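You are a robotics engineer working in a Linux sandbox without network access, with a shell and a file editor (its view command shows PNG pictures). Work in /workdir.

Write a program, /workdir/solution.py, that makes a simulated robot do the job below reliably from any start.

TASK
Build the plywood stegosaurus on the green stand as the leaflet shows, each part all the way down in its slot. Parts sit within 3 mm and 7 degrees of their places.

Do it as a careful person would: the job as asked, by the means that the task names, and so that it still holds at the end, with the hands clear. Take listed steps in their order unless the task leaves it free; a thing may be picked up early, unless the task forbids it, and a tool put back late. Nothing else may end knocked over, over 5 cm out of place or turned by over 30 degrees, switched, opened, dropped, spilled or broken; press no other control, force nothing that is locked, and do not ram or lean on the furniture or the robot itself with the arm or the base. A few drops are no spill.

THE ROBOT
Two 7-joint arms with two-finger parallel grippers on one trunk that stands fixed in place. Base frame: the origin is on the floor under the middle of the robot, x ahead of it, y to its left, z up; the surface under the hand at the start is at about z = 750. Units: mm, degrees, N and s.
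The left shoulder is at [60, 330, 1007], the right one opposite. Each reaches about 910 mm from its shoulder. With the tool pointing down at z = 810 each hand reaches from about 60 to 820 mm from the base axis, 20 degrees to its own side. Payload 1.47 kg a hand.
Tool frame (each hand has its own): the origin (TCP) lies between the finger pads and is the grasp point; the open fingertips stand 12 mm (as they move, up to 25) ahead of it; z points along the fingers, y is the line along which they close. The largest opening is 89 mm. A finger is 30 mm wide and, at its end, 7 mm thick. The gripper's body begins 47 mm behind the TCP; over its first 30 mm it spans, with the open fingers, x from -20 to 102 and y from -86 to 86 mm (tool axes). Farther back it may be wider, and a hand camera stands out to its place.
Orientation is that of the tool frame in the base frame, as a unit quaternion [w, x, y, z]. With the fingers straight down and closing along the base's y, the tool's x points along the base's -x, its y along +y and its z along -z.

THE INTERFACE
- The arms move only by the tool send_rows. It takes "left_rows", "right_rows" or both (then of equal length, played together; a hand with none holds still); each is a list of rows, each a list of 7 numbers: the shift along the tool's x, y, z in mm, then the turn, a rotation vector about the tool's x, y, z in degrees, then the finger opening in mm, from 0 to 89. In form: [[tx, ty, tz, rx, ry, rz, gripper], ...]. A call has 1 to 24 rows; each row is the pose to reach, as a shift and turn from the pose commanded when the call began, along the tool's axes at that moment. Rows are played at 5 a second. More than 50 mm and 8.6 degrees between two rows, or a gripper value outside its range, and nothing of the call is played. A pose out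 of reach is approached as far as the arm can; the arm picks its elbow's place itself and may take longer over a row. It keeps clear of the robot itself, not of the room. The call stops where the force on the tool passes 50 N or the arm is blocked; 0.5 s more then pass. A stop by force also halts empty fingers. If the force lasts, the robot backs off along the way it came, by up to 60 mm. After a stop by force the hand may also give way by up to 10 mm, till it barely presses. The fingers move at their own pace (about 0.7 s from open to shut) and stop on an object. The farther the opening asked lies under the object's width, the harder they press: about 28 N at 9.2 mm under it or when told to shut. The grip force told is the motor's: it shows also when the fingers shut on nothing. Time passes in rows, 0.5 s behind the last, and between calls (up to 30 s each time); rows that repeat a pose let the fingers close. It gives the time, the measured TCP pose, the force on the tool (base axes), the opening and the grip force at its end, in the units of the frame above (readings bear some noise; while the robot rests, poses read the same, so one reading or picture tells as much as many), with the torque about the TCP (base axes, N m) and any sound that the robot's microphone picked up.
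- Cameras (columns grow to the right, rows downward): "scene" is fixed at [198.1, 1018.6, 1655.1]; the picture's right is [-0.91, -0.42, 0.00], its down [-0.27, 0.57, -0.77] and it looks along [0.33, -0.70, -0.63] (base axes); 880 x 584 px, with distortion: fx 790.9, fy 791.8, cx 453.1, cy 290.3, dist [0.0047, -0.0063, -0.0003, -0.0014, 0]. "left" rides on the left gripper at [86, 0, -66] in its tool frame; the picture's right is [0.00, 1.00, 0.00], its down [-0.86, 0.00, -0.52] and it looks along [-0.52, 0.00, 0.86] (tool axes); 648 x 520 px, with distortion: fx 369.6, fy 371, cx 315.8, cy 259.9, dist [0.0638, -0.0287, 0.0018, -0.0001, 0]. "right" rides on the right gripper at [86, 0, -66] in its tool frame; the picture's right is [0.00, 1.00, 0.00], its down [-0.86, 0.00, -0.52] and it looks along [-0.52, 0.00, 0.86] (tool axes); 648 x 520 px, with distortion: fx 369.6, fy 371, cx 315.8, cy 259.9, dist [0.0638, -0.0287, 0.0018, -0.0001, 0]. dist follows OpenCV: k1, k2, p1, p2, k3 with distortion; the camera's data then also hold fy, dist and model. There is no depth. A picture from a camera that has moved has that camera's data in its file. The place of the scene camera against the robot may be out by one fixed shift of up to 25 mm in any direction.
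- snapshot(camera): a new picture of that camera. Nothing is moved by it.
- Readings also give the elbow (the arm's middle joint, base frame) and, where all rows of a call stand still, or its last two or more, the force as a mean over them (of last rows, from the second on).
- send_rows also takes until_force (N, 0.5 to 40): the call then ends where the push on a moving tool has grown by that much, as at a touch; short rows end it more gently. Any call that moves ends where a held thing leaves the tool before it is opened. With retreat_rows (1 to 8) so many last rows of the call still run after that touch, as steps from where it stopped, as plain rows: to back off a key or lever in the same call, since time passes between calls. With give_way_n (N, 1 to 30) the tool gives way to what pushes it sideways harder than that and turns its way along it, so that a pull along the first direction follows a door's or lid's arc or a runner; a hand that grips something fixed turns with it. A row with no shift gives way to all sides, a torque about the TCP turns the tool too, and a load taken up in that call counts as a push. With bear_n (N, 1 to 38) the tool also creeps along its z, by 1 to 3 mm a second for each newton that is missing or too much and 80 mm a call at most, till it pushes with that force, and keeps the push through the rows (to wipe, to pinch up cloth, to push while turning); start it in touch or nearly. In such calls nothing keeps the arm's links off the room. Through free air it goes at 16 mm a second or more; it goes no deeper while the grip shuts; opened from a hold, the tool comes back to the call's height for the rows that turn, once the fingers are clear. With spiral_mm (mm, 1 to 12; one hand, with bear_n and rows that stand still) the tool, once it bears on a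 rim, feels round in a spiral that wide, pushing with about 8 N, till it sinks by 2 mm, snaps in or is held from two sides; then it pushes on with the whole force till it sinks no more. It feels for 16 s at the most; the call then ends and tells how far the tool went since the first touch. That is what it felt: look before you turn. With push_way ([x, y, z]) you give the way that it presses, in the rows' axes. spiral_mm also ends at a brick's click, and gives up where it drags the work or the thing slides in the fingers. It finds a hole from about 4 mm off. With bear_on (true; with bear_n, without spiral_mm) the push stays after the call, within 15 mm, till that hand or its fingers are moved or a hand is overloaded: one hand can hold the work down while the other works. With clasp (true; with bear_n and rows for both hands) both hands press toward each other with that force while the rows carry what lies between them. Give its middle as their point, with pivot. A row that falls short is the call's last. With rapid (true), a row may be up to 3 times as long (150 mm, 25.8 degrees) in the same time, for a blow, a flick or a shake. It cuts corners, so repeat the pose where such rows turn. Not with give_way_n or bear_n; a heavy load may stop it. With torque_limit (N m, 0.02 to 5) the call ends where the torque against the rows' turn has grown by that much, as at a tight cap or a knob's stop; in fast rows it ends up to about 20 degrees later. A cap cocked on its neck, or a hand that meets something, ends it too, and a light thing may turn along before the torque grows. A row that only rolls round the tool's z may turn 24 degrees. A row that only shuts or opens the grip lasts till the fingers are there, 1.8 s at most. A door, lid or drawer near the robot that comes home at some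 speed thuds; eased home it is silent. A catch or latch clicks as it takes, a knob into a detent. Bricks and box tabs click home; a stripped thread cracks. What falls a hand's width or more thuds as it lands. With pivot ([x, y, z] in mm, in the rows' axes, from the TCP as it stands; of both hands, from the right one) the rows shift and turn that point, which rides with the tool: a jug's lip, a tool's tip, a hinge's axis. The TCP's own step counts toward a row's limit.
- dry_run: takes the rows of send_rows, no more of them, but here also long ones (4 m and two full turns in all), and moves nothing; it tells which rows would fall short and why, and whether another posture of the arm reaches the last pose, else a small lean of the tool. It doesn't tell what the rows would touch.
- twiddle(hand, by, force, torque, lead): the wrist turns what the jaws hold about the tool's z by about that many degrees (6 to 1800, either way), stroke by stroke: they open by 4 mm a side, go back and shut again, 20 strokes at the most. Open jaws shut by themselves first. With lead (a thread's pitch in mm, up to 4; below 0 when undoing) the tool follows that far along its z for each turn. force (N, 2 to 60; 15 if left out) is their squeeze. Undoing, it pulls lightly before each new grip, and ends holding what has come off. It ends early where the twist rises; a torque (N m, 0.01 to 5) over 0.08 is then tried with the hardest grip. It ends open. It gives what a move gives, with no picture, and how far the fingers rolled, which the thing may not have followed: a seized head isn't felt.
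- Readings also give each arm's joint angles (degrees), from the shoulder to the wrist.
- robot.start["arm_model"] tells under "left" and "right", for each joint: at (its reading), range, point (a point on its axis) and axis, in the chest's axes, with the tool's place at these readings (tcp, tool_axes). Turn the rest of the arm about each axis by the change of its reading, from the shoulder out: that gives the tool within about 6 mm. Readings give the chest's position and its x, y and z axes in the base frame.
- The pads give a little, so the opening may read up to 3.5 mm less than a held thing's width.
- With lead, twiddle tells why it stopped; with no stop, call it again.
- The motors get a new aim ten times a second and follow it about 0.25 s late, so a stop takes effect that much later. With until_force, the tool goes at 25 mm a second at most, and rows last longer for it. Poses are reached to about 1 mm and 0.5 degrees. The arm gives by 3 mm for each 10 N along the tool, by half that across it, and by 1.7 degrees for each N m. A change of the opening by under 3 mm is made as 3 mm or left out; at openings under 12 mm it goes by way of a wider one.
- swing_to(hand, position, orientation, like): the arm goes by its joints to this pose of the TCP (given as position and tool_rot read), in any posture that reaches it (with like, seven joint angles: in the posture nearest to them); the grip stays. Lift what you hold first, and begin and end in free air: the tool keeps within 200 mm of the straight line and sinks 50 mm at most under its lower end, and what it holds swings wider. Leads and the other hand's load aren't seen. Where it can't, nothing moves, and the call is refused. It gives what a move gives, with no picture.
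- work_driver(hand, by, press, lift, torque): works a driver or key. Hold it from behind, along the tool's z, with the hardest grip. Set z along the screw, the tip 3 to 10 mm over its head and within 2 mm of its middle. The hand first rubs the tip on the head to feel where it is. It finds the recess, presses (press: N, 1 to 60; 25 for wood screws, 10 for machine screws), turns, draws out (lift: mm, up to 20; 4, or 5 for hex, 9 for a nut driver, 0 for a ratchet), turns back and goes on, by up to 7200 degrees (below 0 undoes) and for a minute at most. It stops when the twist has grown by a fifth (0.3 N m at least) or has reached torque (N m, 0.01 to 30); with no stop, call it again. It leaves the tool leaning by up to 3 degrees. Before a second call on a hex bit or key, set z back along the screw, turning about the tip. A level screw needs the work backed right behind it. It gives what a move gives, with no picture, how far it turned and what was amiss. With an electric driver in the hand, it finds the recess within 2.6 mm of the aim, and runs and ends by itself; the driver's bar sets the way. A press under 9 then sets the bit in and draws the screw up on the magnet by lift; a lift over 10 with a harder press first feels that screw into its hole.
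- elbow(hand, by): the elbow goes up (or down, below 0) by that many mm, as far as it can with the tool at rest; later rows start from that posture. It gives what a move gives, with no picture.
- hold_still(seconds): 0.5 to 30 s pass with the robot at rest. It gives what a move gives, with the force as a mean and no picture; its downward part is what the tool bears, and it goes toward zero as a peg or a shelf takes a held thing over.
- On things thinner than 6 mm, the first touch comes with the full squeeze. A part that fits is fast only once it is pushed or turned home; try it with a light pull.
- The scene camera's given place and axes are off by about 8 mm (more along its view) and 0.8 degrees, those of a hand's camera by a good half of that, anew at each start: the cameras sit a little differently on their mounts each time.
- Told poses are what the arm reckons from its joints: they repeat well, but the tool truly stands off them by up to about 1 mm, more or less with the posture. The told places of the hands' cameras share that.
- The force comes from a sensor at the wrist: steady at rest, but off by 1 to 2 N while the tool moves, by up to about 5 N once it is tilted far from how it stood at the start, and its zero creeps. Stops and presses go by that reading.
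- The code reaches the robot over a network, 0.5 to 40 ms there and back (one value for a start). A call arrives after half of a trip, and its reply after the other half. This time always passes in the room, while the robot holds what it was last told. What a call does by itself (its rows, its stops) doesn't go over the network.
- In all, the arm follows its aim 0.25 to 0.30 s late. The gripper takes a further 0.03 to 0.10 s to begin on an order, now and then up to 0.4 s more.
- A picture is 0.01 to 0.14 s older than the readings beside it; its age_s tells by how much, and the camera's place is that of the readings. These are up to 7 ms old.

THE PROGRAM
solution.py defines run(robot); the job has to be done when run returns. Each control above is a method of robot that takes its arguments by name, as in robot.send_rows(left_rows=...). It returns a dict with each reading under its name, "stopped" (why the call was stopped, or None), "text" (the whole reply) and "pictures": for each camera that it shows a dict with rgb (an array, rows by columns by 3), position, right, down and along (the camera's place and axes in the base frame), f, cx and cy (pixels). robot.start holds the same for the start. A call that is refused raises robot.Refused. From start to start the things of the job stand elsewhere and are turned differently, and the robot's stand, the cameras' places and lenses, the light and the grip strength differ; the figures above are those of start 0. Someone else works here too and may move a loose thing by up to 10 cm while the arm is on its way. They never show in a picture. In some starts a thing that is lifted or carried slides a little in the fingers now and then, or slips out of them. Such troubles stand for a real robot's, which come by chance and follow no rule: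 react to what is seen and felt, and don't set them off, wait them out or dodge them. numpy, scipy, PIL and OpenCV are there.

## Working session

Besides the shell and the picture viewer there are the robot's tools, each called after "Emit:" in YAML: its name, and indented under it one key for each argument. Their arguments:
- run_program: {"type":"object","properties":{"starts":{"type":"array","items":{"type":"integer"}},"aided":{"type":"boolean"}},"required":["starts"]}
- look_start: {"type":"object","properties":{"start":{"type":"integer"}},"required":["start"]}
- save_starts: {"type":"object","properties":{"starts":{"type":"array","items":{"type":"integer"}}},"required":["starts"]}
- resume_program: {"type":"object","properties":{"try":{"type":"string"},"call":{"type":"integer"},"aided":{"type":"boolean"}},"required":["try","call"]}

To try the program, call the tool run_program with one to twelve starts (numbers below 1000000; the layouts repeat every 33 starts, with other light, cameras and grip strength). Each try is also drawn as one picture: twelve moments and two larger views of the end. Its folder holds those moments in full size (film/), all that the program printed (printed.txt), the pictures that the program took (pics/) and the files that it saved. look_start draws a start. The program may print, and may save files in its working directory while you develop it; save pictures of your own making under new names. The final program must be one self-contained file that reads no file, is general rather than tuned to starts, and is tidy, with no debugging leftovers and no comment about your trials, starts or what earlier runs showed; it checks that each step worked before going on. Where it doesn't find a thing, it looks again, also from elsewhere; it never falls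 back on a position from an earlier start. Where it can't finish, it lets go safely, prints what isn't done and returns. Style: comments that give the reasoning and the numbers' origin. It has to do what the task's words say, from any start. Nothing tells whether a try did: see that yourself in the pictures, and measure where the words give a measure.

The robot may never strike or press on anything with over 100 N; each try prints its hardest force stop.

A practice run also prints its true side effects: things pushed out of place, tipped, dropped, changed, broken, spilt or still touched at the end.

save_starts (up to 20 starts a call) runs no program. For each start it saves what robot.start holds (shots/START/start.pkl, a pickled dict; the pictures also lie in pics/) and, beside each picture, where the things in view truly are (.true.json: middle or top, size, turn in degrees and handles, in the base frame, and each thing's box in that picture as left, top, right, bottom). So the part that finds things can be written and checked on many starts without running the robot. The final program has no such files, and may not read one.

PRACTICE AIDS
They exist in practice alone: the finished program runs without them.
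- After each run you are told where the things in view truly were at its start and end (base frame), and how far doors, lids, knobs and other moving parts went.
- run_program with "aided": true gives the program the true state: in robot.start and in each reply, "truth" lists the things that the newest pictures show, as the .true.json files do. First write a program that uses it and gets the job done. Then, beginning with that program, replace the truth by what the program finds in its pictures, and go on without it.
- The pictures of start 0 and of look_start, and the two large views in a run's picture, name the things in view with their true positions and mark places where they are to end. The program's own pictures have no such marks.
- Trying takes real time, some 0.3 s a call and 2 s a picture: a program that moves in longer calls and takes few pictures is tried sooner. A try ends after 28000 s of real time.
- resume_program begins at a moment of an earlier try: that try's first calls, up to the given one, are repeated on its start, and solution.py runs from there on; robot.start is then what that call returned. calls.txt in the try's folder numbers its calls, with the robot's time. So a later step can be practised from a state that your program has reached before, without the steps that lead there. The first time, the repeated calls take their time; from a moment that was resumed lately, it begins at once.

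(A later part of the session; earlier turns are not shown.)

```bash
cd /workdir && cat dev/e8.py | head -40; cat dev/mkres.py; cat dev/harness.py; cat dev/e6.py; cat dev/e7.py; cat dev/sum.sh
```

```text
import base64,zlib
SAVED=pickle.loads(zlib.decompress(base64.b64decode(b'eJzlnHlAzNv//9s3aZE1IVtZkvb1NudNMUnSQgttU02S1qlUFNlDEcYWErLvEuUyZ+yiurIlhaKI0oIIxe+9nHcq1Mz9uvf7+Xx/80fznnNe55zneb3OeZ8z8350EiQ2Ns4TIV8e3BFJvUOigsNitb18Qzls7eCooMjZLA6HFctNkvfisH1DQyIiOVG+kdwN3CRJ0pKbJB3iR5ls4E4WWca1FPXhruA6ckdMFp0stYwbIJEk6RcZG8Ymioj5m3BXJlK54kmif3Dt7OxsvuEv8s9kkUiuz0pLHX3ipRKF5ecRLyXqXT0ZI9Ofo/TT0XzyM0jBuHixeFy6dERkaFgY249rlyQRyY6J5LpeFhMRiTRT19HWkQti+0d6hYVGzI6cHRpipj7TQN9YW0dLXddQV9sYf9PR19XW86CsIkNDg7w4oXjBmTqEDflHF10hG9wTkSzfSC//UI4vu53hd5tozuwIojZOeNSvTPxnh8xic7xmscLM1E1MtE2o1Fmc2Xg/OHTlrfIDQ2eHRKqzQmYFsSOILpCVjdHV09Yj3vS19XGZuqZkop62qZa6sT5lYKinrYsaZAf5hEbjZQ2NCQN9AyNtE7yQvo4BIYkze1ZAeyeZ6GobErUZmhDvujq6xkRNlF17N+nokv3S0fvuKp1W0y68RRl17i7K5gd/Uck/cRiV0cFjpgZEr8fok50fY2RMecyISiTzUId1DXS/d5T2ma6eLuGtMQYmpI919Qx1tE085HwD2BGR6m28hkQTntDRIR1GmbBiSBEzddv1TAsV0O2YQKd6eHCTRCO5TBH0Surebixz8VnLxObbk3lMzOeDP/FiYilqxDTJZyNzOlqkOV3V9wtQ3yGFndTjx4H+i8Lfyyj/MPC7LKLYYSJwmZgzObP1kYJ2wW3jBuUf5gTlCivUBH+EP+UK/qitxCuViXnwUZY01QITc8RQiq84mcJOajNPqPps3yHbqCOkR5kY1xtpV2g/Yyj7BX1RlWEjUEzW3kChUGg/c0h7YO8z5U7DwWYm8KYv6FjQWewklZ/Moy492+PHedVlGaWO86xNOFR+MtnaxKPHj1OOcohLDuV+/njkSb79XeRSD1OUNS4CpUzzRt5j7UEB6dZmFlIVeiJj/oIU5OENq5GxQvvZ2L6/IJceCGtjUETaTE3ClgxIx6nw3T3ta/thynQ+tdjsJJmw2b6RURy8LWK9kozwZYewyUuZVsEB4gFSxDIaIEMvouL4h+7tl84A5Z8tnH2pBXM8tUAeWUa9H9pELpBJkqQbf1G/NV76YwVr1wODSjhJ+9vglg8vId0BsrSEX2j0r8QRhXk7Vcc+HvYEbk5RnGd0+BEon9fzGLO8ClJNs4JCQ2Z1UrqMp7Bdf/czAK6VZi2NK4OcVWsq3g6qoEqL+uNjMHEoNQbFfGPwT3EOZBzxT7H4J84wMpi4i4hPiSOpPAk/fNj/pE1Jqs0R0y8eyLDDIoD6nVAv6YJYyNKbrjPqoD68fi47WareuX33JYND/dhB3CQpDstvNgu/kGTNYntFcJlg+xEZXY1XsUninFk+XLso2s2CBNWaDtnpGCyVED04jNrTvEoRMGRjQ/aInpfkAEppPUDagUAhW9G7uOCjUzUwfzo1eXMIB9rMXzLWdl8ZECxktHXzwYY7U3zsIaqNDFkAi4lF96NDRAQs4jwKERmwMAZ5Y0YBi9ah7h9dBexR/zg8RifA1ONcdqLvDrj+1kJrGO8BxliqVT8zUhU0YIeH3K70HrcyIBQPlgRxrxc4VvT+k3x/50PFbPg6AWNFOQprjRUab4LFilFVfOSzezXyNgb9yKAJGivamvYQqu0/P1Z7Is8HLvhUQsQqKkmWxQn2okzxiAVsI8ImxopEi74o81jPeeX4oo//OdZzPr7oH2i8tNZ9JL7GUP3BF/2wPUVyFuH4oj8OGftKoGVAkoMvWGx6BeCzy9C6gi7IOzvfA93QMY+ENqk/t5Whbf3Tu7R14dO2WGe2uMowYm2lVWJ2dBuR6e2XHLYg2SPy0G4meiDaMYZXUN4gs6dgqHTUSbRmcjZQayyZHa2Osmf5ooU7rL5N5V1kz3dAdbbuVtlUkPBOSrBiZreuxbTk7xeQXk3Jpbpi/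R5JJ42+TFC1GDubYBDSvo/gyjXQs4fkeSa8yGFOMKkzZMK6iXL7bMcuobJLW96dmbDrFhPUxC3NKr0GmPCg7JycpAUjyGxYraj559gaF9xuXaGdeb4RE9zJaXTLvB1PlX5c1r1/eNQavPQUUTNcR4e2LQ+O0pmux2JCfXTRZh8gFRE024/acaykXuwk8UjfsF/t5U2oCcpOkiW3jm13K7Q/mNDM6Fm1muWY1papTrSmtm4q9dtm0yrp1O/+ZUcFhBHzLJfaw50lZow1voerJWbOMXwPdxvNJg/zZQOzHWra7uE8sx2qlw3C93AZI4hJyA649Z89swLudZxT/M7n1C+yHdG+lr+Q3uAGvaIiR+1bk9CdaME6NP5DYttkz5uJSkcMpSeNrODZC1RQdthIVLnvJyqbHfD4l9MJtJ1OsO4ZOY2YMAuP2ojGyx2G9KEjxVWM8TOZ8Pm6AM4J9atM8Mpy4yKpYY+p0qU7JjksPriBCV6MvB67L6sbEzxTI3dHVOkqYlAMzGaC59f21+04NYYJL2XOSv8kG0SVft6y6lFO4wzcrmXwN23rV0yoSg1dqvQMehw7/TBQA160mUcBVZQ3eqPvfq1fwoYh84DXHWcOCI6H1gtvrWfCGW1bpFO/zxynNjOnM0FRUVHE4iTlE+o3u3WvH8kK8eMu49r9uGhKTJZYLuAWP6EmvMLLak0G2HVx2Sj2pzrAUBD5lBXjxhiscKHXpvB52HoqHX5GdmeNLaYVrQK8qcPSne29PLC8bzvt+fnjeDXdTykGDHHjfSNfdeBw1eFv30JXYCKdvurJDcdybpIEh+U7h5sk6xMawlYnr5f/smeBqqIiIrj0lMGnHB48rAOzlymnJonkwIrzITfOvBjB2KKwTXe83hKMRaWDdGQXeuxzi+8eF97ihqusP5Piscg5gRfOY7I8L5eSS9b3XBjNSPqxucdERMIElR44CFeTJBcWxIoUWPnhOUM5oz3vwJFOAxZ57a8FNpPuWm1zM+etUumxYjI/AdOi0uExZMfZb756qezbC5GHp47Smz+HP1JFZ2ReyWCetaH2TPMyUwatSKKwTAinU8qlAkKD/NgcAVRfW/Oi3EPqCLihUquc/a4OuNXt2C+SKsMw27M3Qc5/GXaNSoeXkd3k7WMCJ8sa8FI2dAuRP26Pqd6fO/aUlgFvUXrRSZGN3y7QQ2VRv1FC+DtJIozFieROFkEdCFTH/yz/ydaxnXa6jp/XjW7rbdpq/9muQ35HO3UBtQea42omi/5G5b9S9M8oF+t6kHht9tH3we8jr16WZw6LzoB/bVdb7PYkDKzf+OHhwhXzsNUOBkcnzcsAn8Iq/piC2yWHW5WIWsTAZxOupS41dMZahp3V2Xw1FA67G5qXVREDFs0ZuDAXHySb+8fe12MmCSVX/F8cIgYd8jvaCedoiX9xiPxe5ZL4hQp+0YXkmiWz950Y7gObsncnf/5WB83N4w5+WjMOOm23qxRXno7t0tkCP+FhrzIZNDtxmA+0L9S9GPnQHmqPmuNun3gHtKxX3R991x6E9TQLVt49DvZV1dz8FbcXNayqnucyXCjJUv/mMPmFsr/nbOl/c5j8VuUy9EWPLmXP9PDYdjE0GvR0WrD/MT5UdjvfZtwbrQ4XHYvL11O+DaOf+O0vwEMvf+OkpSluZ3bzjXiOaCj44+PDAQUqXHhwwL6raiKhcOHAHepBYkNhqqb5h3rcvn/h6cma9o1QGNmy/+ai8wuH/j2Hy/2bi85vVd5NsDvKxjktcndbvEDFwiEHPuLDROveHA+No97wetD6+0m10/jT39lcJ+4od/WeXx4g6Q3qq25eMbrlAv+SH9Inz+c+WBypKf+8xAWsncbI0dnvDdeu4oQT9je2j9yUUzhMKMnytLNHCuLsZxdP8F7iLW1durtUOTMCxNiY7u437BMDm3fujWKTJd9tp8y5wZkR0PbN1qrruN1r/kGdc+vmgk3vxnwet8AB+xAUEZ495iqjaOle2Rvr5sJdM4tHluF2ues+xmyXF87Z3YVSLvOu5Wwz3lJEr/GrLn5yB+uDLt+ovSoBYyfeYYxWsMKCnEOVH3xyh1UXl8UQdi2Zq1c//Aggb6PYgOeLHLDywEsiQx0lQBLP20zsEwB3zp6GxI7wxJeeZseVhFOuIJTyin0TilvwlkyYqjeOR7sAlZRo5RWzbjGCh3Lz0z5a8tc16rTg6XAXnPqQsBs6OHTK6ABFcGwsS/JEiz7mmHMrYfzxm7xtg3WacgMUocxhGXIvuzbwkYevpHDKFYVS7rxw4eAvxGjhV70bup8Fer2sebnW8zpjyOiyhp1KVtjZ/Z/ODNvPghLKd/3weQD41lMfq9Z6gkXdFgdIf9DH9ivUT+q/JIshBnanqtV6wivxTpZEb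LyX6qQObRkklHIloZTTNfy8Zit+x5baf2Z0yO9oJ5zPlX+n8g4t/7PKewh2O0xYkb8A31iBwR9Kd6a1eIAzxyq+VGxwBn8Fl9mcFkkEe5VDpms1eMCxJrkZxDBZdFfLyjidBXP4j0ssM5+ATz3PffbNcIZpAXfG1qSyAJRO0SRuhz7dnzzlb7MXSrJK118bBkDn5p3sWhBywlh0tOgV0JzquT3IsRAMSYw4dSRzCZZRlMzYqXIJGlYq5zVtqgO1rus55XKZ8L3i5yGbK8L5E2NNx8o9LITcP047s7alg60Hr849dKYW5B1uvFGaKeh3y6gkSf/QqBA/4rdQ0sltl8y244W61qOu6T6yk6SD2Cz/IPbPHmS06+23FidWtM4+uLPv+O1TmurAu5xclbQBKowbf+mbPF26AttFpcNmZLf8AXgwOq72wkCDAxOtnk7BDrDClmnfe3nh2XD1AbaWKq0/ukTIfhT4+3+AaJJUhC8riMXhbuAGKFmin0HtMO5yXDLxPZvFCaZ+a6Keao3oolOBjYsPliVUwrQNlxyUcl/Awikfp33rfhPQ9FXzApM1SYWVsPf9yCXPol+AgZfWzzhidRPQVNbKNOXdcOEdKJKneVa/wRb2OHuq2mF3LaRpLYE69YNE6WW0QBOyoqRJqCIZ6tGofj/0dNsLo+gOPSo9045Kr7HnExW3QgtdDeRxrgypbg0R0MN/x8oBcdXQ0VC7O9O3DD5tKltkudEJu6d45nwxHqoS0YCx8rti4EDuhprChvEg7ykDpqU0waOske8Zk4OhZfXx5DF4OXE/UWWzuGowTlHc7cLrqXxBvBDJpZ8edhWzs6MyFR7gaiakHr5zZLo3yOse9Gz+xhhIeuJFFNbAatIvCvEGF81XbSc2VbQdTcwtrVmpabMuBiI7iOqD5JNMkPKbYpY3mE8K0hiPYvacGhRqLOqR6dZc6nONE0L8hggXswKfrRYj30XC59tyPR7NqIZa0eY2SallcHzxaQXsuhPW8vCT0hrcS+D9tuA+2xZDk5aTIXm1kUD1fqGf57VXUIaxaOjjrYthWl+jmap4ufK5w+fg9QA5N4W8JzumCBizqKgVP7lvEMSj0kpL6jFpQiw1SF8EUh1VW0O9y8dSjoh1o94vrumEYTzfGcOoT+J7RiQ7pqtjaNjK+f3vMYzGv2AY9TplGMmOoDeCyCMgPH1tAy11Y+NWhtG4I8OoSzKMRA7JMOprm/6MYTRGRKSJrrYRyTCaEKTnzxjGH9z0z9KLxr+iF3V/Ti8a65BO0tPV1sXfDI1IrbqmhJfG4J3SJYFPI9JZJj/Si8aGJCZqgFuS8KKp7ncy8Ud4Uff3wYsB/bpAF9XQg2g/ddKIiaXEkdPmvxJd1KLgiZ+iizR/1jW6OBqBaq0XmAdyDr8bjS46YSjFtzdy1w/o4iQaXZzbDV1wvdCT5J+ii/H1qMrwVlCusL298LH430UXUTh+ji6CHBSPX6KLDpnooaphPxQQW9Qu5lGMUvRQFuZI86a+l3+JLjoi6oI/D8UT42qh6HWOLub830YXqXUygFof/2BT6+bp9K7ZqkCWGLEp6PvFLKwg8U4BdKkZ+6emYp3A9CJdvnSieEy3YbVQM33lifJX+UA7Jb1J90VB1wAjXcGMxpxHq1rygRnJOh2FG8xEpyztXtcKWSWeFZhg5FHIVSeQFWr0d0GMB5QI0PjQ34AY6d6TrSTGUHFLC+eTn2sF4BjpCihCbApSTONxllDQ+F2fbLxynDdNyNkDo3xzu8J1AhBydAV0AdplqMJ/BpKj4/ebODkuBb0FrsBrFQZrpPtOfT9A/1mj5kdFcbkAZCNdQXu99Ui/mcDRC3aOP3bGpxqVGwVuKREjWIjo0QVQBRBV+F8Rvf1yFgSZiKLXEXQMzMST27GOlp8R4jiaILDCMvALagDgi9IAknFk8uXKKcQRc2plHXuT4Nb/l6xjP3rPFB2G7MJvtMm20UCc3Vx5tBXlrG7DOs59gbID5qILTlib0l1kz6fxSj96nxDApzspHOuYnH3uutItJqha7mbzvv5hBzjreuidQW8r1jLh5b3PnT4WFDNhXY+QzclTnyLWMWUMwSsyQQ13YsSiolImPDpWdSdvbi5iHU/v1t+uAHE7GuLKy11WHzrbCrGO7p8J9gsvTVZpzgSj2qJSrfBgR9qwa9ax1Tv0twBrAVjHVg+1gxm/p7YSW2ZtVH4HMWmVbYitwERqlgWWi5H/B4lv/U5QfCPfsA85P5n8yS3U5Gqz9VMj+UZ8W+eLZqLvZfKCHficquc/eIoF1nyX+D/kHk3R/OLPQ57BwtF3EmrTS/urddMbzmuTHbsc7ZsjPNFgCFNrQyJ3kf39O8sWVDkaSngPG7/3sHVw/DBKqMFRa6RsIPF6M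hPc7ztqqw5PoX0PIc+dZICZ8D4JBZoxwZsS4h8JxlPZhQt9zhyLd8ZTKSCSCe72cX3Wj61FzY+aeYopm/7cygQPauDJmS6ACe+QN+OeVOmiytwBPZ9fwEsfP/tK8ROHCdqhjxj9f2E/MrqBX6ke0jMrUEQcDd/4BuTzVrdoUEFiB4qJt3rlOz1sQ88J1BqlzKZTergzZRQDGagkSi1ev4t/vOkRnDjozAmY9WfGs+W1daDgZWKk3KG5jP5mdZvD7edj56l0qITs9g9RlHOP8uS5BN4bGn5mPCYvV62SE+vK21fvsuG1WjTvEfopXuHW3X+Mf9QVJ3+21H29KHHXlzrweP4Vab3sdLgqesAWl0+xjCxGgkbs+8XY9kVkOlBGdkFmeuKmsXE8l/XakM+OxV5tLEu7LB3Le1qefjzGLp6RjqT3M6sWF4J/NBIXnH9Eyics3ZuxTTEL7KtJrjarqAPR37RO+sZr8gJfP/TIXbEEO0ClQ2tkZ50SpLOzVp5xa/ZdNmMyh6+yWJWja92DseP19XWHb2sw6OcfjkqNwvCPpHIB+EekOs0golq6lg8a7+THSWfXgbpXnCNxNlaMtIIPiedzlmFfqXR4DNl9LdXfvPzqOF68w7TjaX762MWnB/dvtbXiQc7ZdLXL43hfkWoxG9e/yT86indO0CDhb0/LnrLIdwLZ80dUtnyrg2+zv+2TNbMG3tZVvg5KttiEAQW3ynEh2ELzfJ/HTuBsmAdTPzAK2I20WAw9jkCDwOKFQ+ZEwRXp/BENEtbgrO/xy89w+zGPa/K9IvoI6m5SrajgsvdNPNCkU9gX1K3qV0owYvJROrFfB/qAbpIvp9gud8cSRjkavSCognTVsiEn+4PQpqnbiu0igfo7sQePqgrga6XuPXpNjYRZmmFl7wb4gBzHgj5EN0+NqvJ/EN+XL4xsMcFlDx/sbseZ6w1v7z268Qsu+3TTSvcJ+ubgcX9r/chscyzReGMa8QDfZ0a0xVXcTu3w7hIJXxOYIiPpPHVKJnDQ2tVLJNwEXC7dV5qlYQ7uP950hBgmFvG7lPc4KgvlbXHBZd9/cnHgw5Qw4OYVebUWl30zenNC7SVdmNBN21fkozv/s31SbCUBYro+5h1ZFwacqo5UVc8PgP7MRwkTB16Alnn77EYvCABZM4xMVJp04FUT/zUfiGeSwY+MZVeMFkq2hOCyDz6vmXTdMAaUmGeOK8FlF88McVpobghlWaNSPBaz+fOVJw8m6DCJj1913hrFAP17UnoD+gTDQ3bl4RdPXoVBL7SURPoHA36U6H6zEn0o6XX/0FvcPrxEyniKpL5Qsgn2cZT4rx/NI8nzpXesVjo6HfbJtXnXjEsOkHV+v26XA9C/VFz7QWQ6djZiXDrBnMiv+rhk8onpUDTMIdw7jAm908oSeTEX8G+BCV4OcUww5gxcumWHA9CqvQUI9nGIzaPNGU8FJpVIyVKCezpi0KA7g+2CwdsZYuU1uGyVEovKpaq+YMUM8UCHTyx+D/ENTngEwGyvPJdvRsFgXEHv4XmOEXCJFdfNYhEEd6r9R8nYRIBHmR9D7lr4gr/SihqJu8ist6kVh1yFGyDSgsuuSuuxdn/qDHjf/QCPeIS5dVJ3pTs8HzA9euL0Ldq2fJ955kZPcBml73LuT/OfAde5WGXOmjwXhOYPDp8W/xSKSl7QX8qcC88VvbdmFvqAfdHbwolu3ve6Uhq/RDjZMoLLdn5rq9Cc7Q5jPq9LJwbJ/DM3l77Jw+8SWX1dzdJvwtPvvpwl+A7OuKo5+n+6w9CqpefM3zqDTU6NtSUnjwDPTTKloo3OMGi2lWn2HhNoFih9ixhU6bffXBvwxwdBqUdSrWzXa6Nj7I69OnV1YPhajXJdnxNAehPx7g2zwi5G1GnGYR/WkOnQznPWQwPcrnda+hbNW0rgW9lYkynOwdjE5aQ9mJ9CpR/oZ5RP3CS7Bbvr8acLjH2TcuUE9/KOrf2So57GQDmPtcNv4V7OlqpfcmFwCAxzu9kz+Z45v/iC/LRCXMawvFSN8/di4MCevb0nF/rDJ41jr2KPzoA79ms5Prv9AT/NaqzchBD4ZsHpo69we1mNo2uvBqgJJbubYHePgj6ynDElLMBUkrEgVsVYH621c8fZQgWttd4pH6bx93scEiU85/enVIYHbudm36zqJN8fZox79bRh1EOI7z5kOav6gyfmyVprgS3Uz15tSCwvz2Q05C/GCXf3kEebqEBMvDOKCimna/h5zV3wXwkOv1AmNEVFKu/+O5V3aPmfVa4glPKlTUc3ENEdWG5562C+FQisW3U+5cAHXsbgEdnMZku+tJiagmuBFdz71aMCX/WBi8HHZ9ecw6D3uKOGA5r1sQXjX1ecFnnPOFO3bMZN5zBgrhFtX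4fbmcf5nPWXEE654r/n899Hq5PKlYRSPu76oKfkjJIMnlNfawQjsNDzySsKedkPnXoNemfJN2hi9bWuNQKHzFgc4l9b5n15pee0OB7G6VwqPy7N4K+ox97NUi1lZKr2P+G4OB6Y+VhsIOycSqIT70sLp1xZKOURg242Esoz0zJLbVkjwSSnvWIpQU2MydXDXR3UrLAXoqkOTh4joU9J91piL3jjfe6a2IBIGLlgcdV+EQZ/rU/Sy7mhn3i5JssdYwIigZL8h4+EXXTGg/wiwdlS+uYtyO1wXdWIc8TmJy7uQ2DzGQewb7xYuiVvNBhyu2LqhrsQ6B5eY7j1rAOMu1k7gbB7UlQIQjImgqLTZvo3D9+Bu2xEYnT2joYZep7lrvsmwqb+BRGEC2xTlp9xWSsw50hK7oxzRHK33dLQTOhbAT9sC419aPwSvi7fGWgtdgdqji400bi2EFs83La+ckYV2G475uaj8xXQPXn5hCST7fBaY67DkPowvt/lmS3aN67AsQpbDj5Kz4eXKjROwpO1QPPc8KVh6wXmHAOrRcmfbEgPUwPEmBwgbQcLdT2JuqY7yA5s6AQ+pXcDMTftditthU2PBu5f3VIHrp3WmeUZ/sEiMmtXD0WFRKyZSocuyO7ktdibdvu+XdA74jHCP60JvCreGQb6fLvgbv/mYpPhx9b/FDTN/iLw9/vAT4TOH7nGwK/oF6QuqEbUFbn5vqNuXXgD5Z+U+XjGPYCLui08zK08T+2fEmIxtcjel+0mPIC3/+rpvaHxDciZXZRZJXEQ0pzWyHhXXhMHAhkb1xLHobHQedM321sX6yDNbwnSlZ8TcpRAE4oR0KYOEdHX5lNEXDEg31d6o3QVqiF1B/RA3Icm5Cieoath6z2VfWJ631g4sLFivVRgNZTRyG6cuagMPj0gVrtj2DRMUztXdRseoCuTR07hFC2Gbw3WHTIsmwM0t/Zz/LhEETvpOWF+kvdCqGS/TK85oQwuYXu4agRWg91PjbWfH7fnC+IFAahGpHaoPOey2qoHMKvow5Pu4A1MnPgklHk7l6IWJWKxkdLHplw58ArOxz47D2wqBinq8VccepRS+UluGMf31NtdFU+g96HaTPaeeBhxKv/+aKkaSHry8u+K2YuJKDZfqMGQ14P6nOmFGhiLaEZzCuqT9cWEitnzqTmG3a47wmGRvudT3auhqnz5gpLNZbBqq+ztWezpmNr9MTdSiY1ipJqnwoUYqFD3xGbNhYXgxK7zPiajGqBCjgos+bIEDnHk+nDxck17tpx2dK8GEdyFNzMGOwgYs86pRrJj0xdTHTWIojo6Lpl6XnwugfrcEEbhnzJ/82RGfRNjgnMz1KeOHDQ11jb6KdRInzioi/CzMejIwf+Y8xn1jUjizpTohz7FHhoSPdMheEUThOoZ6GgbduAaKZxTX48C/PTxQj87m1Hf2JisXs/IhMAgdXV19Lo6m1H332Mbf3ky46/YRgoANTAgaUZ9U/JkRj0d0ke4I/A3U0OEiJpqG3RkGw30KSRSh6QgdfUMSJf9nG0cQ6GJBNyo98/DjTF/oMeaNtQEZGLrNH4NN34/C9C+41mAsPUswP/WcxnH0wjdUNQWJk8fQTQDnRwDXiCEDpuGHqrzWSlIzw9wo10CqibSG11w/ZDtT+HG6A30ASkFqJF1JjR61+m5jD/E4ruT/oPPZewabnREXudPpB/fWu5DnvFERATfjMYOXRBKymcFIf7wR7hxAn2+zcKLqNSGSDoincGNCfQFthadh/N/EG6c64uRzSUsoZbJ0VsEwKsiJEi66fObar7p0Cpo6HlukrxYpeBwIypvu09u4vCoJ5CEohaWAw+SdnwhANyIKjioctvqYX0p6N+9bExKehl0INGnl6141dLZbfGqzuDGpaHUoO0Mr6Ia/W1w4wbiFLnPfwduRL2nNv8car93Cx3SaL5e8PhZ2zf3jSjyaT37D+FxXZ79R5dXH9fgm+dRDajzHn0gyahuFASPQxXQBWjKElX4D+FxKH6/GY/bKiEk3Ng2evdQ9N7ZUJtVHSGih7zeGj3uBymvLbbTu4YbUfnKt4PwEVyNkFYn+HlB4PnIDUJEjy5AVeALUYX/FdFLJw7bNLZF0fsBbrwq0QFuHN+LOHrsA75L6ImYRnl6T9C6S6ig9w3TKgcSh4rhi9Ia8sS5/y/hRgPaG3PnIMqRo9S2tC3KjnRF1XC2tjk2LnIN8q4bvdJHqbRhH7vIjjFFqTY0BBki/7cOcnxGcEZae5ng1X3/v8a9VekAN15Un8lXNXrOhDnUAY1MWLfm3ZTA3gMRGhl89YHJcjcmqEonMUcmWEZRXBTFVLUoVCSgJAm3s+5dL5WcwwTnRfeEaJ+8gkqjAQaqyHPpFL7vtcnS9PluwKcoo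m+zvbXgcGOMOQqIDfo3Esx5H9pxdgI3AkdJQt7Y1pYplXTq928ESA+V3XoKHa2yLdyYSs2ywHcSiA5zDEdU8Pet3xE0TDyHowlohnZzmMt7aibyWSEUQhzYKPEfDzd+lfhdcKMk/b9YCTTfGziyzQSagEYPf+EV5K/gM23gxohaml58gkpHubehF7vIjqZ31GG5aKKFoMnLDpSWFBxuzBm6e3t0KhMUkmhwnw5wYy49qSppjPHFYwIOjkYnM2ZFvM6ctQufKPf/OpSftpQJSn0bxuEzEp3raAji3qwLwLOpo7CZ4Bx1/iNVuuK60q2Rnmm4nbNEX3wr1mFYO+MTMvvc9e/ocBu4UUmyPdzYQxIN32h0fiY/7BaaWGhcsAN7Sv4IN36fHKi19lPm+4xqiwt3puwfghvv2lcnHjm5CWg3Pnjd3FIHcplrhpm8i2GMeFIsquw1H7Oh0qHeFMpO9kLFgu1NPozCHX00c06MxxgY22xqKYvhJXcjOVozlleEfoffoTbjH4MbLSWpU5+Mlx9NKa0D9/ra1jffOAsjriiaFjj487KeZE3dy1yCyfYj08FsZLd/uYdrmYMjQ/LU3unLW2Kx0pFn4k282Ayn7frdnH2dee9pLvOypagQcKO1pOBwI1J+18fxKtf5JBhyu/cBnTd1YPjOefN6jHhh0TN6Z/LuGUswlA5vIjvHY6NFPm60YOgdztasXcThVzx3y1oXY8G4cufN83lrJFsPd0i/KC3MsZSkcgHgRqT6WtjuB+8aUgHssf3+SHyoHNW/7j3mwVjGOe2GJEtsGXaLSod3kV3fQIVB+QYWvKgH6yZyJPH5smWObfgOC16i+CqLp5O0W1VPuTXxb8KNfpKdIxxI+Iktdb7PvDXAt3Fzs74RJ8nVTrKono6Bkxm5Q6er2GKr+HdCGojjvg5I8tcO0QBeR2viExNCoFI/FW+58Zfh5w1SEjMTQsChOPYXk5kYWFN9WZ+wN8AeKlYXCAw3kmpFkd8DJ0l29rQVKW9s2XGBQHLeLl4tsUjeFZ6zz1vaa3QVb3WU1jPPVRC4FIn5suVdgcmj+DTi6BXe4JB+FRbeUNRpo04PSTt+qJv1Rs6EWsZf3WSeFlt4g1enb5QR5IdpVV78n90Ffk5MKhcT3OG58MuBM5kasEn1cxRBk1oyPE9NcXaDJ8aMitqVa479KX+sjJDbb8Pd1elGGnCiutveRp4vfLonWwTrlgWtsGSvWTxfEF7Rf5CsqxvMeBvoT5xA03+M9bE9JUpCyRYXyuF0DT+v+V874ZFULiGU8oK6J85EaLeZX9o8bgIL9pLbUvQy4jVv380tV6EfHygaKZSaTWCBI1G6HIIK67WsT+1cYAdH6VxKudCiz+e+63npWGItoxlTmWMK7MBrDdP+xOw0e7m2vFxwpIBUTlCOf0j++hkwkvzHhx776sfGQuXXKv0e4sNkcV1GfqACBm7ftlxaJz4de7988cC/cAlhW/ZFhOrGwqpPrqfeMAPgkjPHeVdv5sJrE8ZGDrYLAJxPu0JKXjPA1bfMlQRPumP9i4imYwJzSqRkqX9zmPxC2d8bJtJd37lfub/d8j6vGtj26Y0NuHsUcA7tiXaIfQrH+77VubBiGbYx4aM38+5jmHn/iurB/SVg04nnMuWnq2AvtTIZCaU47Pq7O34rw6+CaLuawsl5NeDJGafsGZeLwdi3i6RHuiYKJVdG8NvI+5PFy9bZW8IdWlm7ift2n9z0Sb0mV/JisWXdus0pgAGvh+kQQzSy+cTCnbjd6dv2elcDJgDuhIy1F1f+BcNvqBcUBkyAiSIzPjnGVfCuq/okE/bgTZ3Xyor3ggKOpFrZf3F8/LbDEUnlcoI7/FJRRuForwjgKrvtbSXu8IHM18dG33SD2vnuXyQem/MDzPKZxFlAdSc3Z5i7RoCPDwYHaquHg4elf7yR6XYJGjjeq5zWNxwOvn/b97PaDDh0m2mPagKEnRmdkJ8pMOtIqu0m2D3k5ZW5fyQWzQb5XnNV63HJJ8yaTwSe8gETd0ovzVKYzlduWn2ROMpz+8TuWSB/NmA8KjsSncqCJ9+5MVieZ6H7vYy0matZoO+OwdJb+T7gY5LWqUbcflfL/AdiO4W7h8jTY8Txfz5G/jXWkVTe/Xcq79DyP6tcQSjlfbY1kFvOu9ixYt7Ke4xdqtelC9fW8EY8n7LzmJwVX/N+9l21Zfd4vhXdKwm708pV3mWXDEDVNv+dlpIG2IGe3kP2pdQwYt5u64OnQ8+bYqTdrh4Bf/YT/BxNUrmiUMrl0iqbyC3+l7KK/rbD4Pqhwy2z1OTAqPpuy3a1WGIHy3k20yYPAyc2GpPnY76xG5H3LJkBtrtXaT8XM8Cuh344x9aQg/GeyfsuJjNgj+TmK4Rd0VLt0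8+lhFOuJJTyFcOz+xN72OO7Hn5zNZgJsne/bFg8o5lndZulJillxbe9YdXLw2AmHLlzTW/CrsBpg8GkJUPgy8CDpZskGXzdc1JDk/o3My6ErzHIXToE5DzC9y+4XazqLB0oK5xyZaGUf/Hi3CYU9bi0JlN7nwvQZPWSPbBXBNj1TXG26W6FPVhzd0rNXheYUVCqSWypPpz/Wly6zRNO4hc0XhVj8KcbVF7gKopBtoJF8sFtnkDl0V1n4hzN/Md/TirtLZzyHoLdDmfO2biKYBidJwzwfeblCEyPVnItao1B01OTLDfdNDimxnd5T3dHmGqvaNmE211qPlN/aoIfXJkxcKFpcAWcPzNi83U1Ezh2pInzAys/MDDXNYzYqYteOMPSWCUw60hK7ox1pBecuetqgnVOAvdU0+EHX9eBk72a385tTgW3bi9adeN+AnaOvah4If5FuPugl70+6Z4Er/1Lm6Rf4kNdkaXWx5LD//q5qsRimAc8XhPqf6YmFS5bF5WmiX813ZK8paHvCeFZR8LDbZf5toOFup5JXdMd7Jx1RL08s8m/z+e9KaD4j7Dbr7/WgZpX3JnVx95Y3NWKeeDpvAIrodLhKWS3bKCO5KwGCd5c7f5FofJMrHzEtgiuoiSvZkQtBA41F2j11059+7uso4iIkKwj6opjgf0Mz9xK2N8Pe3J39Qu4peG8bdGOXEBTWpfLmtc/21EJqyRNZKdlvQCnxFZm5KQjrs4gCtv44coVlYF3oIjim9N1Po5gRrPy9coTtZCmugTpys+5OUogOg2whqpway/EzylSz7+LPRA/p4tOcJxIpZt6CngaIPJC4YHz4g/rI8BxxvodKtbV8HWNprVbThnU6rP3kUmaExYffmwg8W+H9hGze5peDgYmxkmp3S/NAacicgeOGiPCZ82cmL/IxB6+knriFoKX25gksneIdTUoWMCqvC0q6GmAXbKOSG3atO7i9pfKwPCY16uct9+HuwYdu6sg/YqKWU4C9rb4stiGT9dhyKj+yQ8H1sKTa8Qi9b4UogMTw/ijN46Mfr35NRBpWqS8ccoEUB/XrSg0r5xysfT/5ARHFDPq1+zh6KRGQ8SnNlCDRsuHenqqMY1PxdYUncbpigkVs6st547vGuQBGsBaKWWfahjsYnzwzpoyaL84qr9OvjPm8Hz3SeI3hk2nw/ZvOmEKDvn0rX18zx9MqtjNShldBX0GR+QZlLGg1dlM/kO83IEBKqxuPtVAfO/jtVKThWEd2dr/D9fwyCc=')))
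NSTEPS=1
def main(robot):
    global LOUD
    LOUD=True; now=robot.start
    _,start,c=min(SAVED,key=lambda d:np.abs(d[0]-np.r_[now['left_position'],now['right_position']]).max())
    robot.start=start; b=Bench(robot); robot.start=dict(start,**{k:v for k,v in now.items() if k!='pictures'})
    B=lambda i: None if i is None or i[0]=='other' else b.stand if i[0]=='stand' else b.racks[i[1]] if i[0]=='rack' else b.parts[i[1]] if i[0]=='part' else b.arms[i[1]].tool if i[0]=='tool' else 'view'
    steps=assign(b); b.leaflet=Body('leaflet',leaflet_slabs(c['leaflet'][1]),local=c['leaflet'][0])
    for i,(p,local) in c['bodies'].items(): B(i).parent=B(p); B(i).local=local.copy()
    b.found=[B(i) for i in c['found']]
    for n,(pose,j,gap,held,mount) in c['arms'].items():
        a=b.arms[n]; a.read(now); a.held=B(held); a.mount.local=mount; a.opening=0 if a.held else WIDE_OPEN if a.gap>85 else a.gap
        if a.held: a.held.parent=a.tool
    todo=[s for s in steps if not is_home(*s)][0:][:NSTEPS]
    build(robot,b,todo); print([(s[0].name,is_home(*s)) for s in todo])
"""mkres RUN:n ... : dev/e8.py, which restores the bench as it was at the last recorded case up to call n and goes on with the open step(s). STEPS=how many"""
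exec(open('/workdir/dev/cs.py').read())
import base64,zlib
D=[]
for arg in sys.argv[1:]:
    run,n=arg.split(':'); n=int(n); start,log,_=record(run); c=[c for c in cases(run) if c['n']<=n][-1]
    rep=[l[2] for l in log[:n] if not isinstance(l[2],str) and 'left_position' in l[2]][-1]
    D.append((np.r_[rep['left_position'],rep['right_position']],start,{k:c[k] for k in('bodies','found','leaflet','arms')})); print(run,n,c['who'],c['n'])
open('/workdir/dev/e8.py','w').write(f'''

import base64,zlib
SAVED=pickle.loads(zlib.decompress(base64.b64decode({base64.b64encode(zlib.compress(pickle.dumps(D)))!r})))
NSTEPS={os.environ.get("STEPS",1)}
def main(robot):
    global LOUD
    LOUD=True; now=robot.start
    _,start,c=min(SAVED,key=lambda d:np.abs(d[0]-np.r_[now['left_position'],now['right_position']]).max())
    robot.start=start; b=Bench(robot); robot.start=dict(start,**{{k:v for k,v in now.items() if k!='pictures'}})
    B=lambda i: None if i is None or i[0]=='other' else b.stand if i[0]=='stand' else b.racks[i[1]] if i[0]=='rack' else b.parts[i[1]] if i[0]=='part' else b.arms[i[1]].tool if i[0]=='tool' else 'view'
    steps=assign(b); b.leaflet=Body('leaflet',leaflet_slabs(c['leaflet'][1]),local=c['leaflet'][0])
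    for i,(p,local) in c['bodies'].items(): B(i).parent=B(p); B(i).local=local.copy()
    b.found=[B(i) for i in c['found']]
    for n,(pose,j,gap,held,mount) in c['arms'].items():
        a=b.arms[n]; a.read(now); a.held=B(held); a.mount.local=mount; a.opening=0 if a.held else WIDE_OPEN if a.gap>85 else a.gap
        if a.held: a.held.parent=a.tool
    todo=[s for s in steps if not is_home(*s)][{os.environ.get("FIRST",0)}:][:NSTEPS]
    build(robot,b,todo); print([(s[0].name,is_home(*s)) for s in todo])
''')


import pickle, time, traceback
np.set_printoptions(precision=2,suppress=True,linewidth=200)
class Recorder:
    def __init__(s,robot):
        s.r=robot; s.start=robot.start; s.Refused=robot.Refused; s.log=[]; s.truth=None; s.skip=False; s.t=0
    def __getattr__(s,name):
        def call(**kw):
            try: out=getattr(s.r,name)(**kw)
            except s.Refused as e:
                s.log.append((name,kw,str(e))); raise
            slim=dict(out)
            if 'truth' in out: s.truth=out['truth']
            s.t=out.get('t',s.t)
            if out.get('pictures'): slim['pictures']={k:dict(v,rgb=None) for k,v in out['pictures'].items()}
            if s.skip: s.skip=False; return out
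            s.log.append((name,kw,slim)); return out
        return call
REC=None
LOG=None
def say(*a): print(f'[{len(REC.log)} {REC.t:.0f}s]',*a,file=LOG,flush=True)
def P(T): return np.r_[T[:3,3],to_step(turn(z=-heading(T))@T)[3:5],heading(T)]
job=run
def run(robot):
    global REC,LOG
    if type(robot).__name__!='Replay': LOG=open('log.txt','w')
    REC=Recorder(robot); t0=time.time(); c0=time.process_time()
    try: main(REC)
    except Exception as e: traceback.print_exc(file=LOG); print('ERROR',repr(e))
    finally:
        print('real %.0f cpu %.0f'%(time.time()-t0,time.process_time()-c0))
        if type(robot).__name__!='Replay': pickle.dump((dict(robot.start,pictures={k:dict(v,rgb=None) for k,v in robot.start.get('pictures',{}).items()}),REC.log),open('rec.pkl','wb'))


# ---- dev experiment: the whole job with logging
_F=Fit.__init__
LOUD=False
def _f(s,views,bodies,scene,free,*a,**k):
    _F(s,views,bodies,scene,free,*a,**k)
    import sys
    who=sys._getframe(1).f_code.co_name
    if who in('_fi','_f2'): who=sys._getframe(2).f_code.co_name
    if LOUD and who not in('locate','locate_leaflet') and s.frames and s.frames[-1].slabs and s.frames[-1] in bodies:
        fr,old=s.frames[-1],s.before[-1]
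        if who=='check' and s.matched(tolerance=1.8)>0.7 and np.abs(to_step(inverse(old)@fr.local)).max()<1.5: return
        say('    fit',who,len(views),fr.name,to_step(inverse(old)@fr.local) if who!='seek' else P(fr.pose),'m %.2f n%d'%(s.matched(fr),s.count(fr)[1]))
Fit.__init__=_f
def logged(name,show=lambda *a:''):
    f=globals()[name]
    def g(*a,**k):
        c=time.process_time()
        try: out=f(*a,**k)
        except Failed as e: say(' ',name,'FAILED',e); raise
        say(' ',name,show(out,*a),'cpu %.1f'%(time.process_time()-c)); return out
    globals()[name]=g
G=lambda o: o and f'{o[0].tips[:3,3]} z{o[0].tips[:3,2]} x{o[0].tips[:3,0]} w{o[0].width:.0f} lean {o[1]}'
logged('search',lambda o,b,p: f'{p.name} {P(p.pose)} n {p.pose[:3,1]} mid {p.middle}')
logged('direct_grip',lambda o,b,a,*r: f'{a.side} {G(o)}'); logged('first_grip',lambda o,b,a,*r: f'{a.side} {G(o)}')
logged('pick',lambda o,b,a,*r: f'gap {a.gap}'); logged('hand_over',lambda o,*r: f'{o.side} {o.gap}'); logged('lay_down'); logged('sight')
_pk=Fitting.peck
def _peck(S,s,e,f):
    a=S.arm; n=len(REC.log); o=_pk(S,s,e,f); L=[l for l in REC.log[n:] if l[1].get('until_force')]
    if len(L)>1 or not o: say('  PECK',a.held.name,o,f,['%.1f'%(l[2][a.side+'_position'][2]-S.tool_for(e)[2,3]) for l in L])
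    return o
Fitting.peck=_peck
_lo=Fitting.lower
def _lower(S,f):
    o=_lo(S,f); say('  home' if o else '  NOTHOME',to_step(inverse(S.goal)@inverse(S.error)@S.part.pose),S.arm.force); return o
Fitting.lower=_lower
_un=Fit.undo
def _undo(s):
    import sys
    f=sys._getframe(1)
    if f.f_code.co_name=='tipped': say('  dip %.1f'%f.f_locals['dip'])
    _un(s)
Fit.undo=_undo
_ss=spine_stages
def spine_stages(m,s):
    o=_ss(m,s); say('  legs off %.1f %.1f'%(o[0][1][0,3],o[1][1][0,3])); return o
logged('nudge'); logged('wriggle_out',lambda o,a,t: f'{o} {a.side} {a.joints}')
_ft=feel_to
def feel_to(a,g,f):
    o=_ft(a,g,f)
    if o>1.2: say('  feel_to short',o,a.force)
    return o
_fp=fit_part
SKIP=False
def before_step(b,part): pass
def fit_part(b,part,sup,seat):
    say('STEP',part.name); before_step(b,part)
    try: _fp(b,part,sup,seat)
    except Failed as e:
        say('GAVE UP',e)
        TRIES[part]=TRIES.get(part,0)+1
        if not SKIP or TRIES[part]<2 or part.name in('hind leg','foreleg','backbone','long rib','short rib'): raise
        if b.holder(part): lay_down(b,b.holder(part))
        GIVEN.append(part); return
    say('DONE',part.name,to_step(inverse(seat)@part.local),P(part.pose))
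GIVEN=[]; TRIES={}
_ih=is_home
def is_home(p,s,t): return p in GIVEN or _ih(p,s,t)
_in=inspect
def inspect(b):
    _in(b); say('INSPECT',' '.join('%.1f/%.1f'%seat_error(p,t) for p,s,t in STEPS))
_as=assign
def assign(b):
    global STEPS
    STEPS=_as(b); return STEPS
_print=print
def print(*a,**k):
    if k or not (isinstance(a[0],Exception) or str(a[0]).endswith('trying again')): _print(*a,**k)
    else: say('TROUBLE',*a)
def main(robot):
    global LOUD
    LOUD=True; job(robot)
    if GIVEN: _print('given up',[p.name for p in GIVEN])


# ---- dev experiment: let parts go on purpose on their way, to practise the recovery
SKIP=True
DROP={'rows':None}; RNG=None
def before_step(b,part):
    global RNG
    RNG=RNG or np.random.default_rng(int(abs(REC.start['left_position'][0])*10)+SEED)
    DROP['rows']=RNG.uniform(0.1,1) if RNG.random()<CHANCE and part not in TRIES else None
_play=Arm.play
def _pl(s,poses,**o):
    if s.held and DROP['rows'] and len(poses)>6 and not o:
        poses=poses[:24]; k=int(DROP['rows']*len(poses)); DROP['rows']=None; poses=poses[:k+3]; back=inverse(s.pose); w=s.gap+14
        rows=[[*map(float,to_step(back@p)),float(0 if i<k else w)] for i,p in enumerate(poses)]
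        s.read(s.robot.send_rows(**{s.side+'_rows':rows})); say('DROP',s.held.name,s.held.middle); s.opening=w; s.set_fingers(0)
    return _play(s,poses,**o)
Arm.play=_pl
SEED=0; CHANCE=0.45
#!/bin/bash
# sum.sh DIR... : troubles and recoveries
for r in "$@"; do echo "== $(basename $r)"; grep -E "${PAT:-TROUBLE|PECK|NOTHOME|dip|nudge|wriggle|hand_over|lay_down|search |first_grip.*z|Error|DROP}" $r/log.txt | grep -v "fit search\|FAILED\|dip -\?0" | sed 's/  */ /g; s/cpu.*//; s/; trying again//; s/ [0-9]*s\]/]/; s/search \([a-z ]*\)\[.*\] n/search \1n/; s/\(first_grip [a-z]*\).* w/\1 w/; s/ lean 0//; s/\.[0-9]*\([] ]\)/\1/g; s/TROUBLE the/!/' | cut -c1-90 | head -${N:-40} | tr '\n' ';'; echo; done
```

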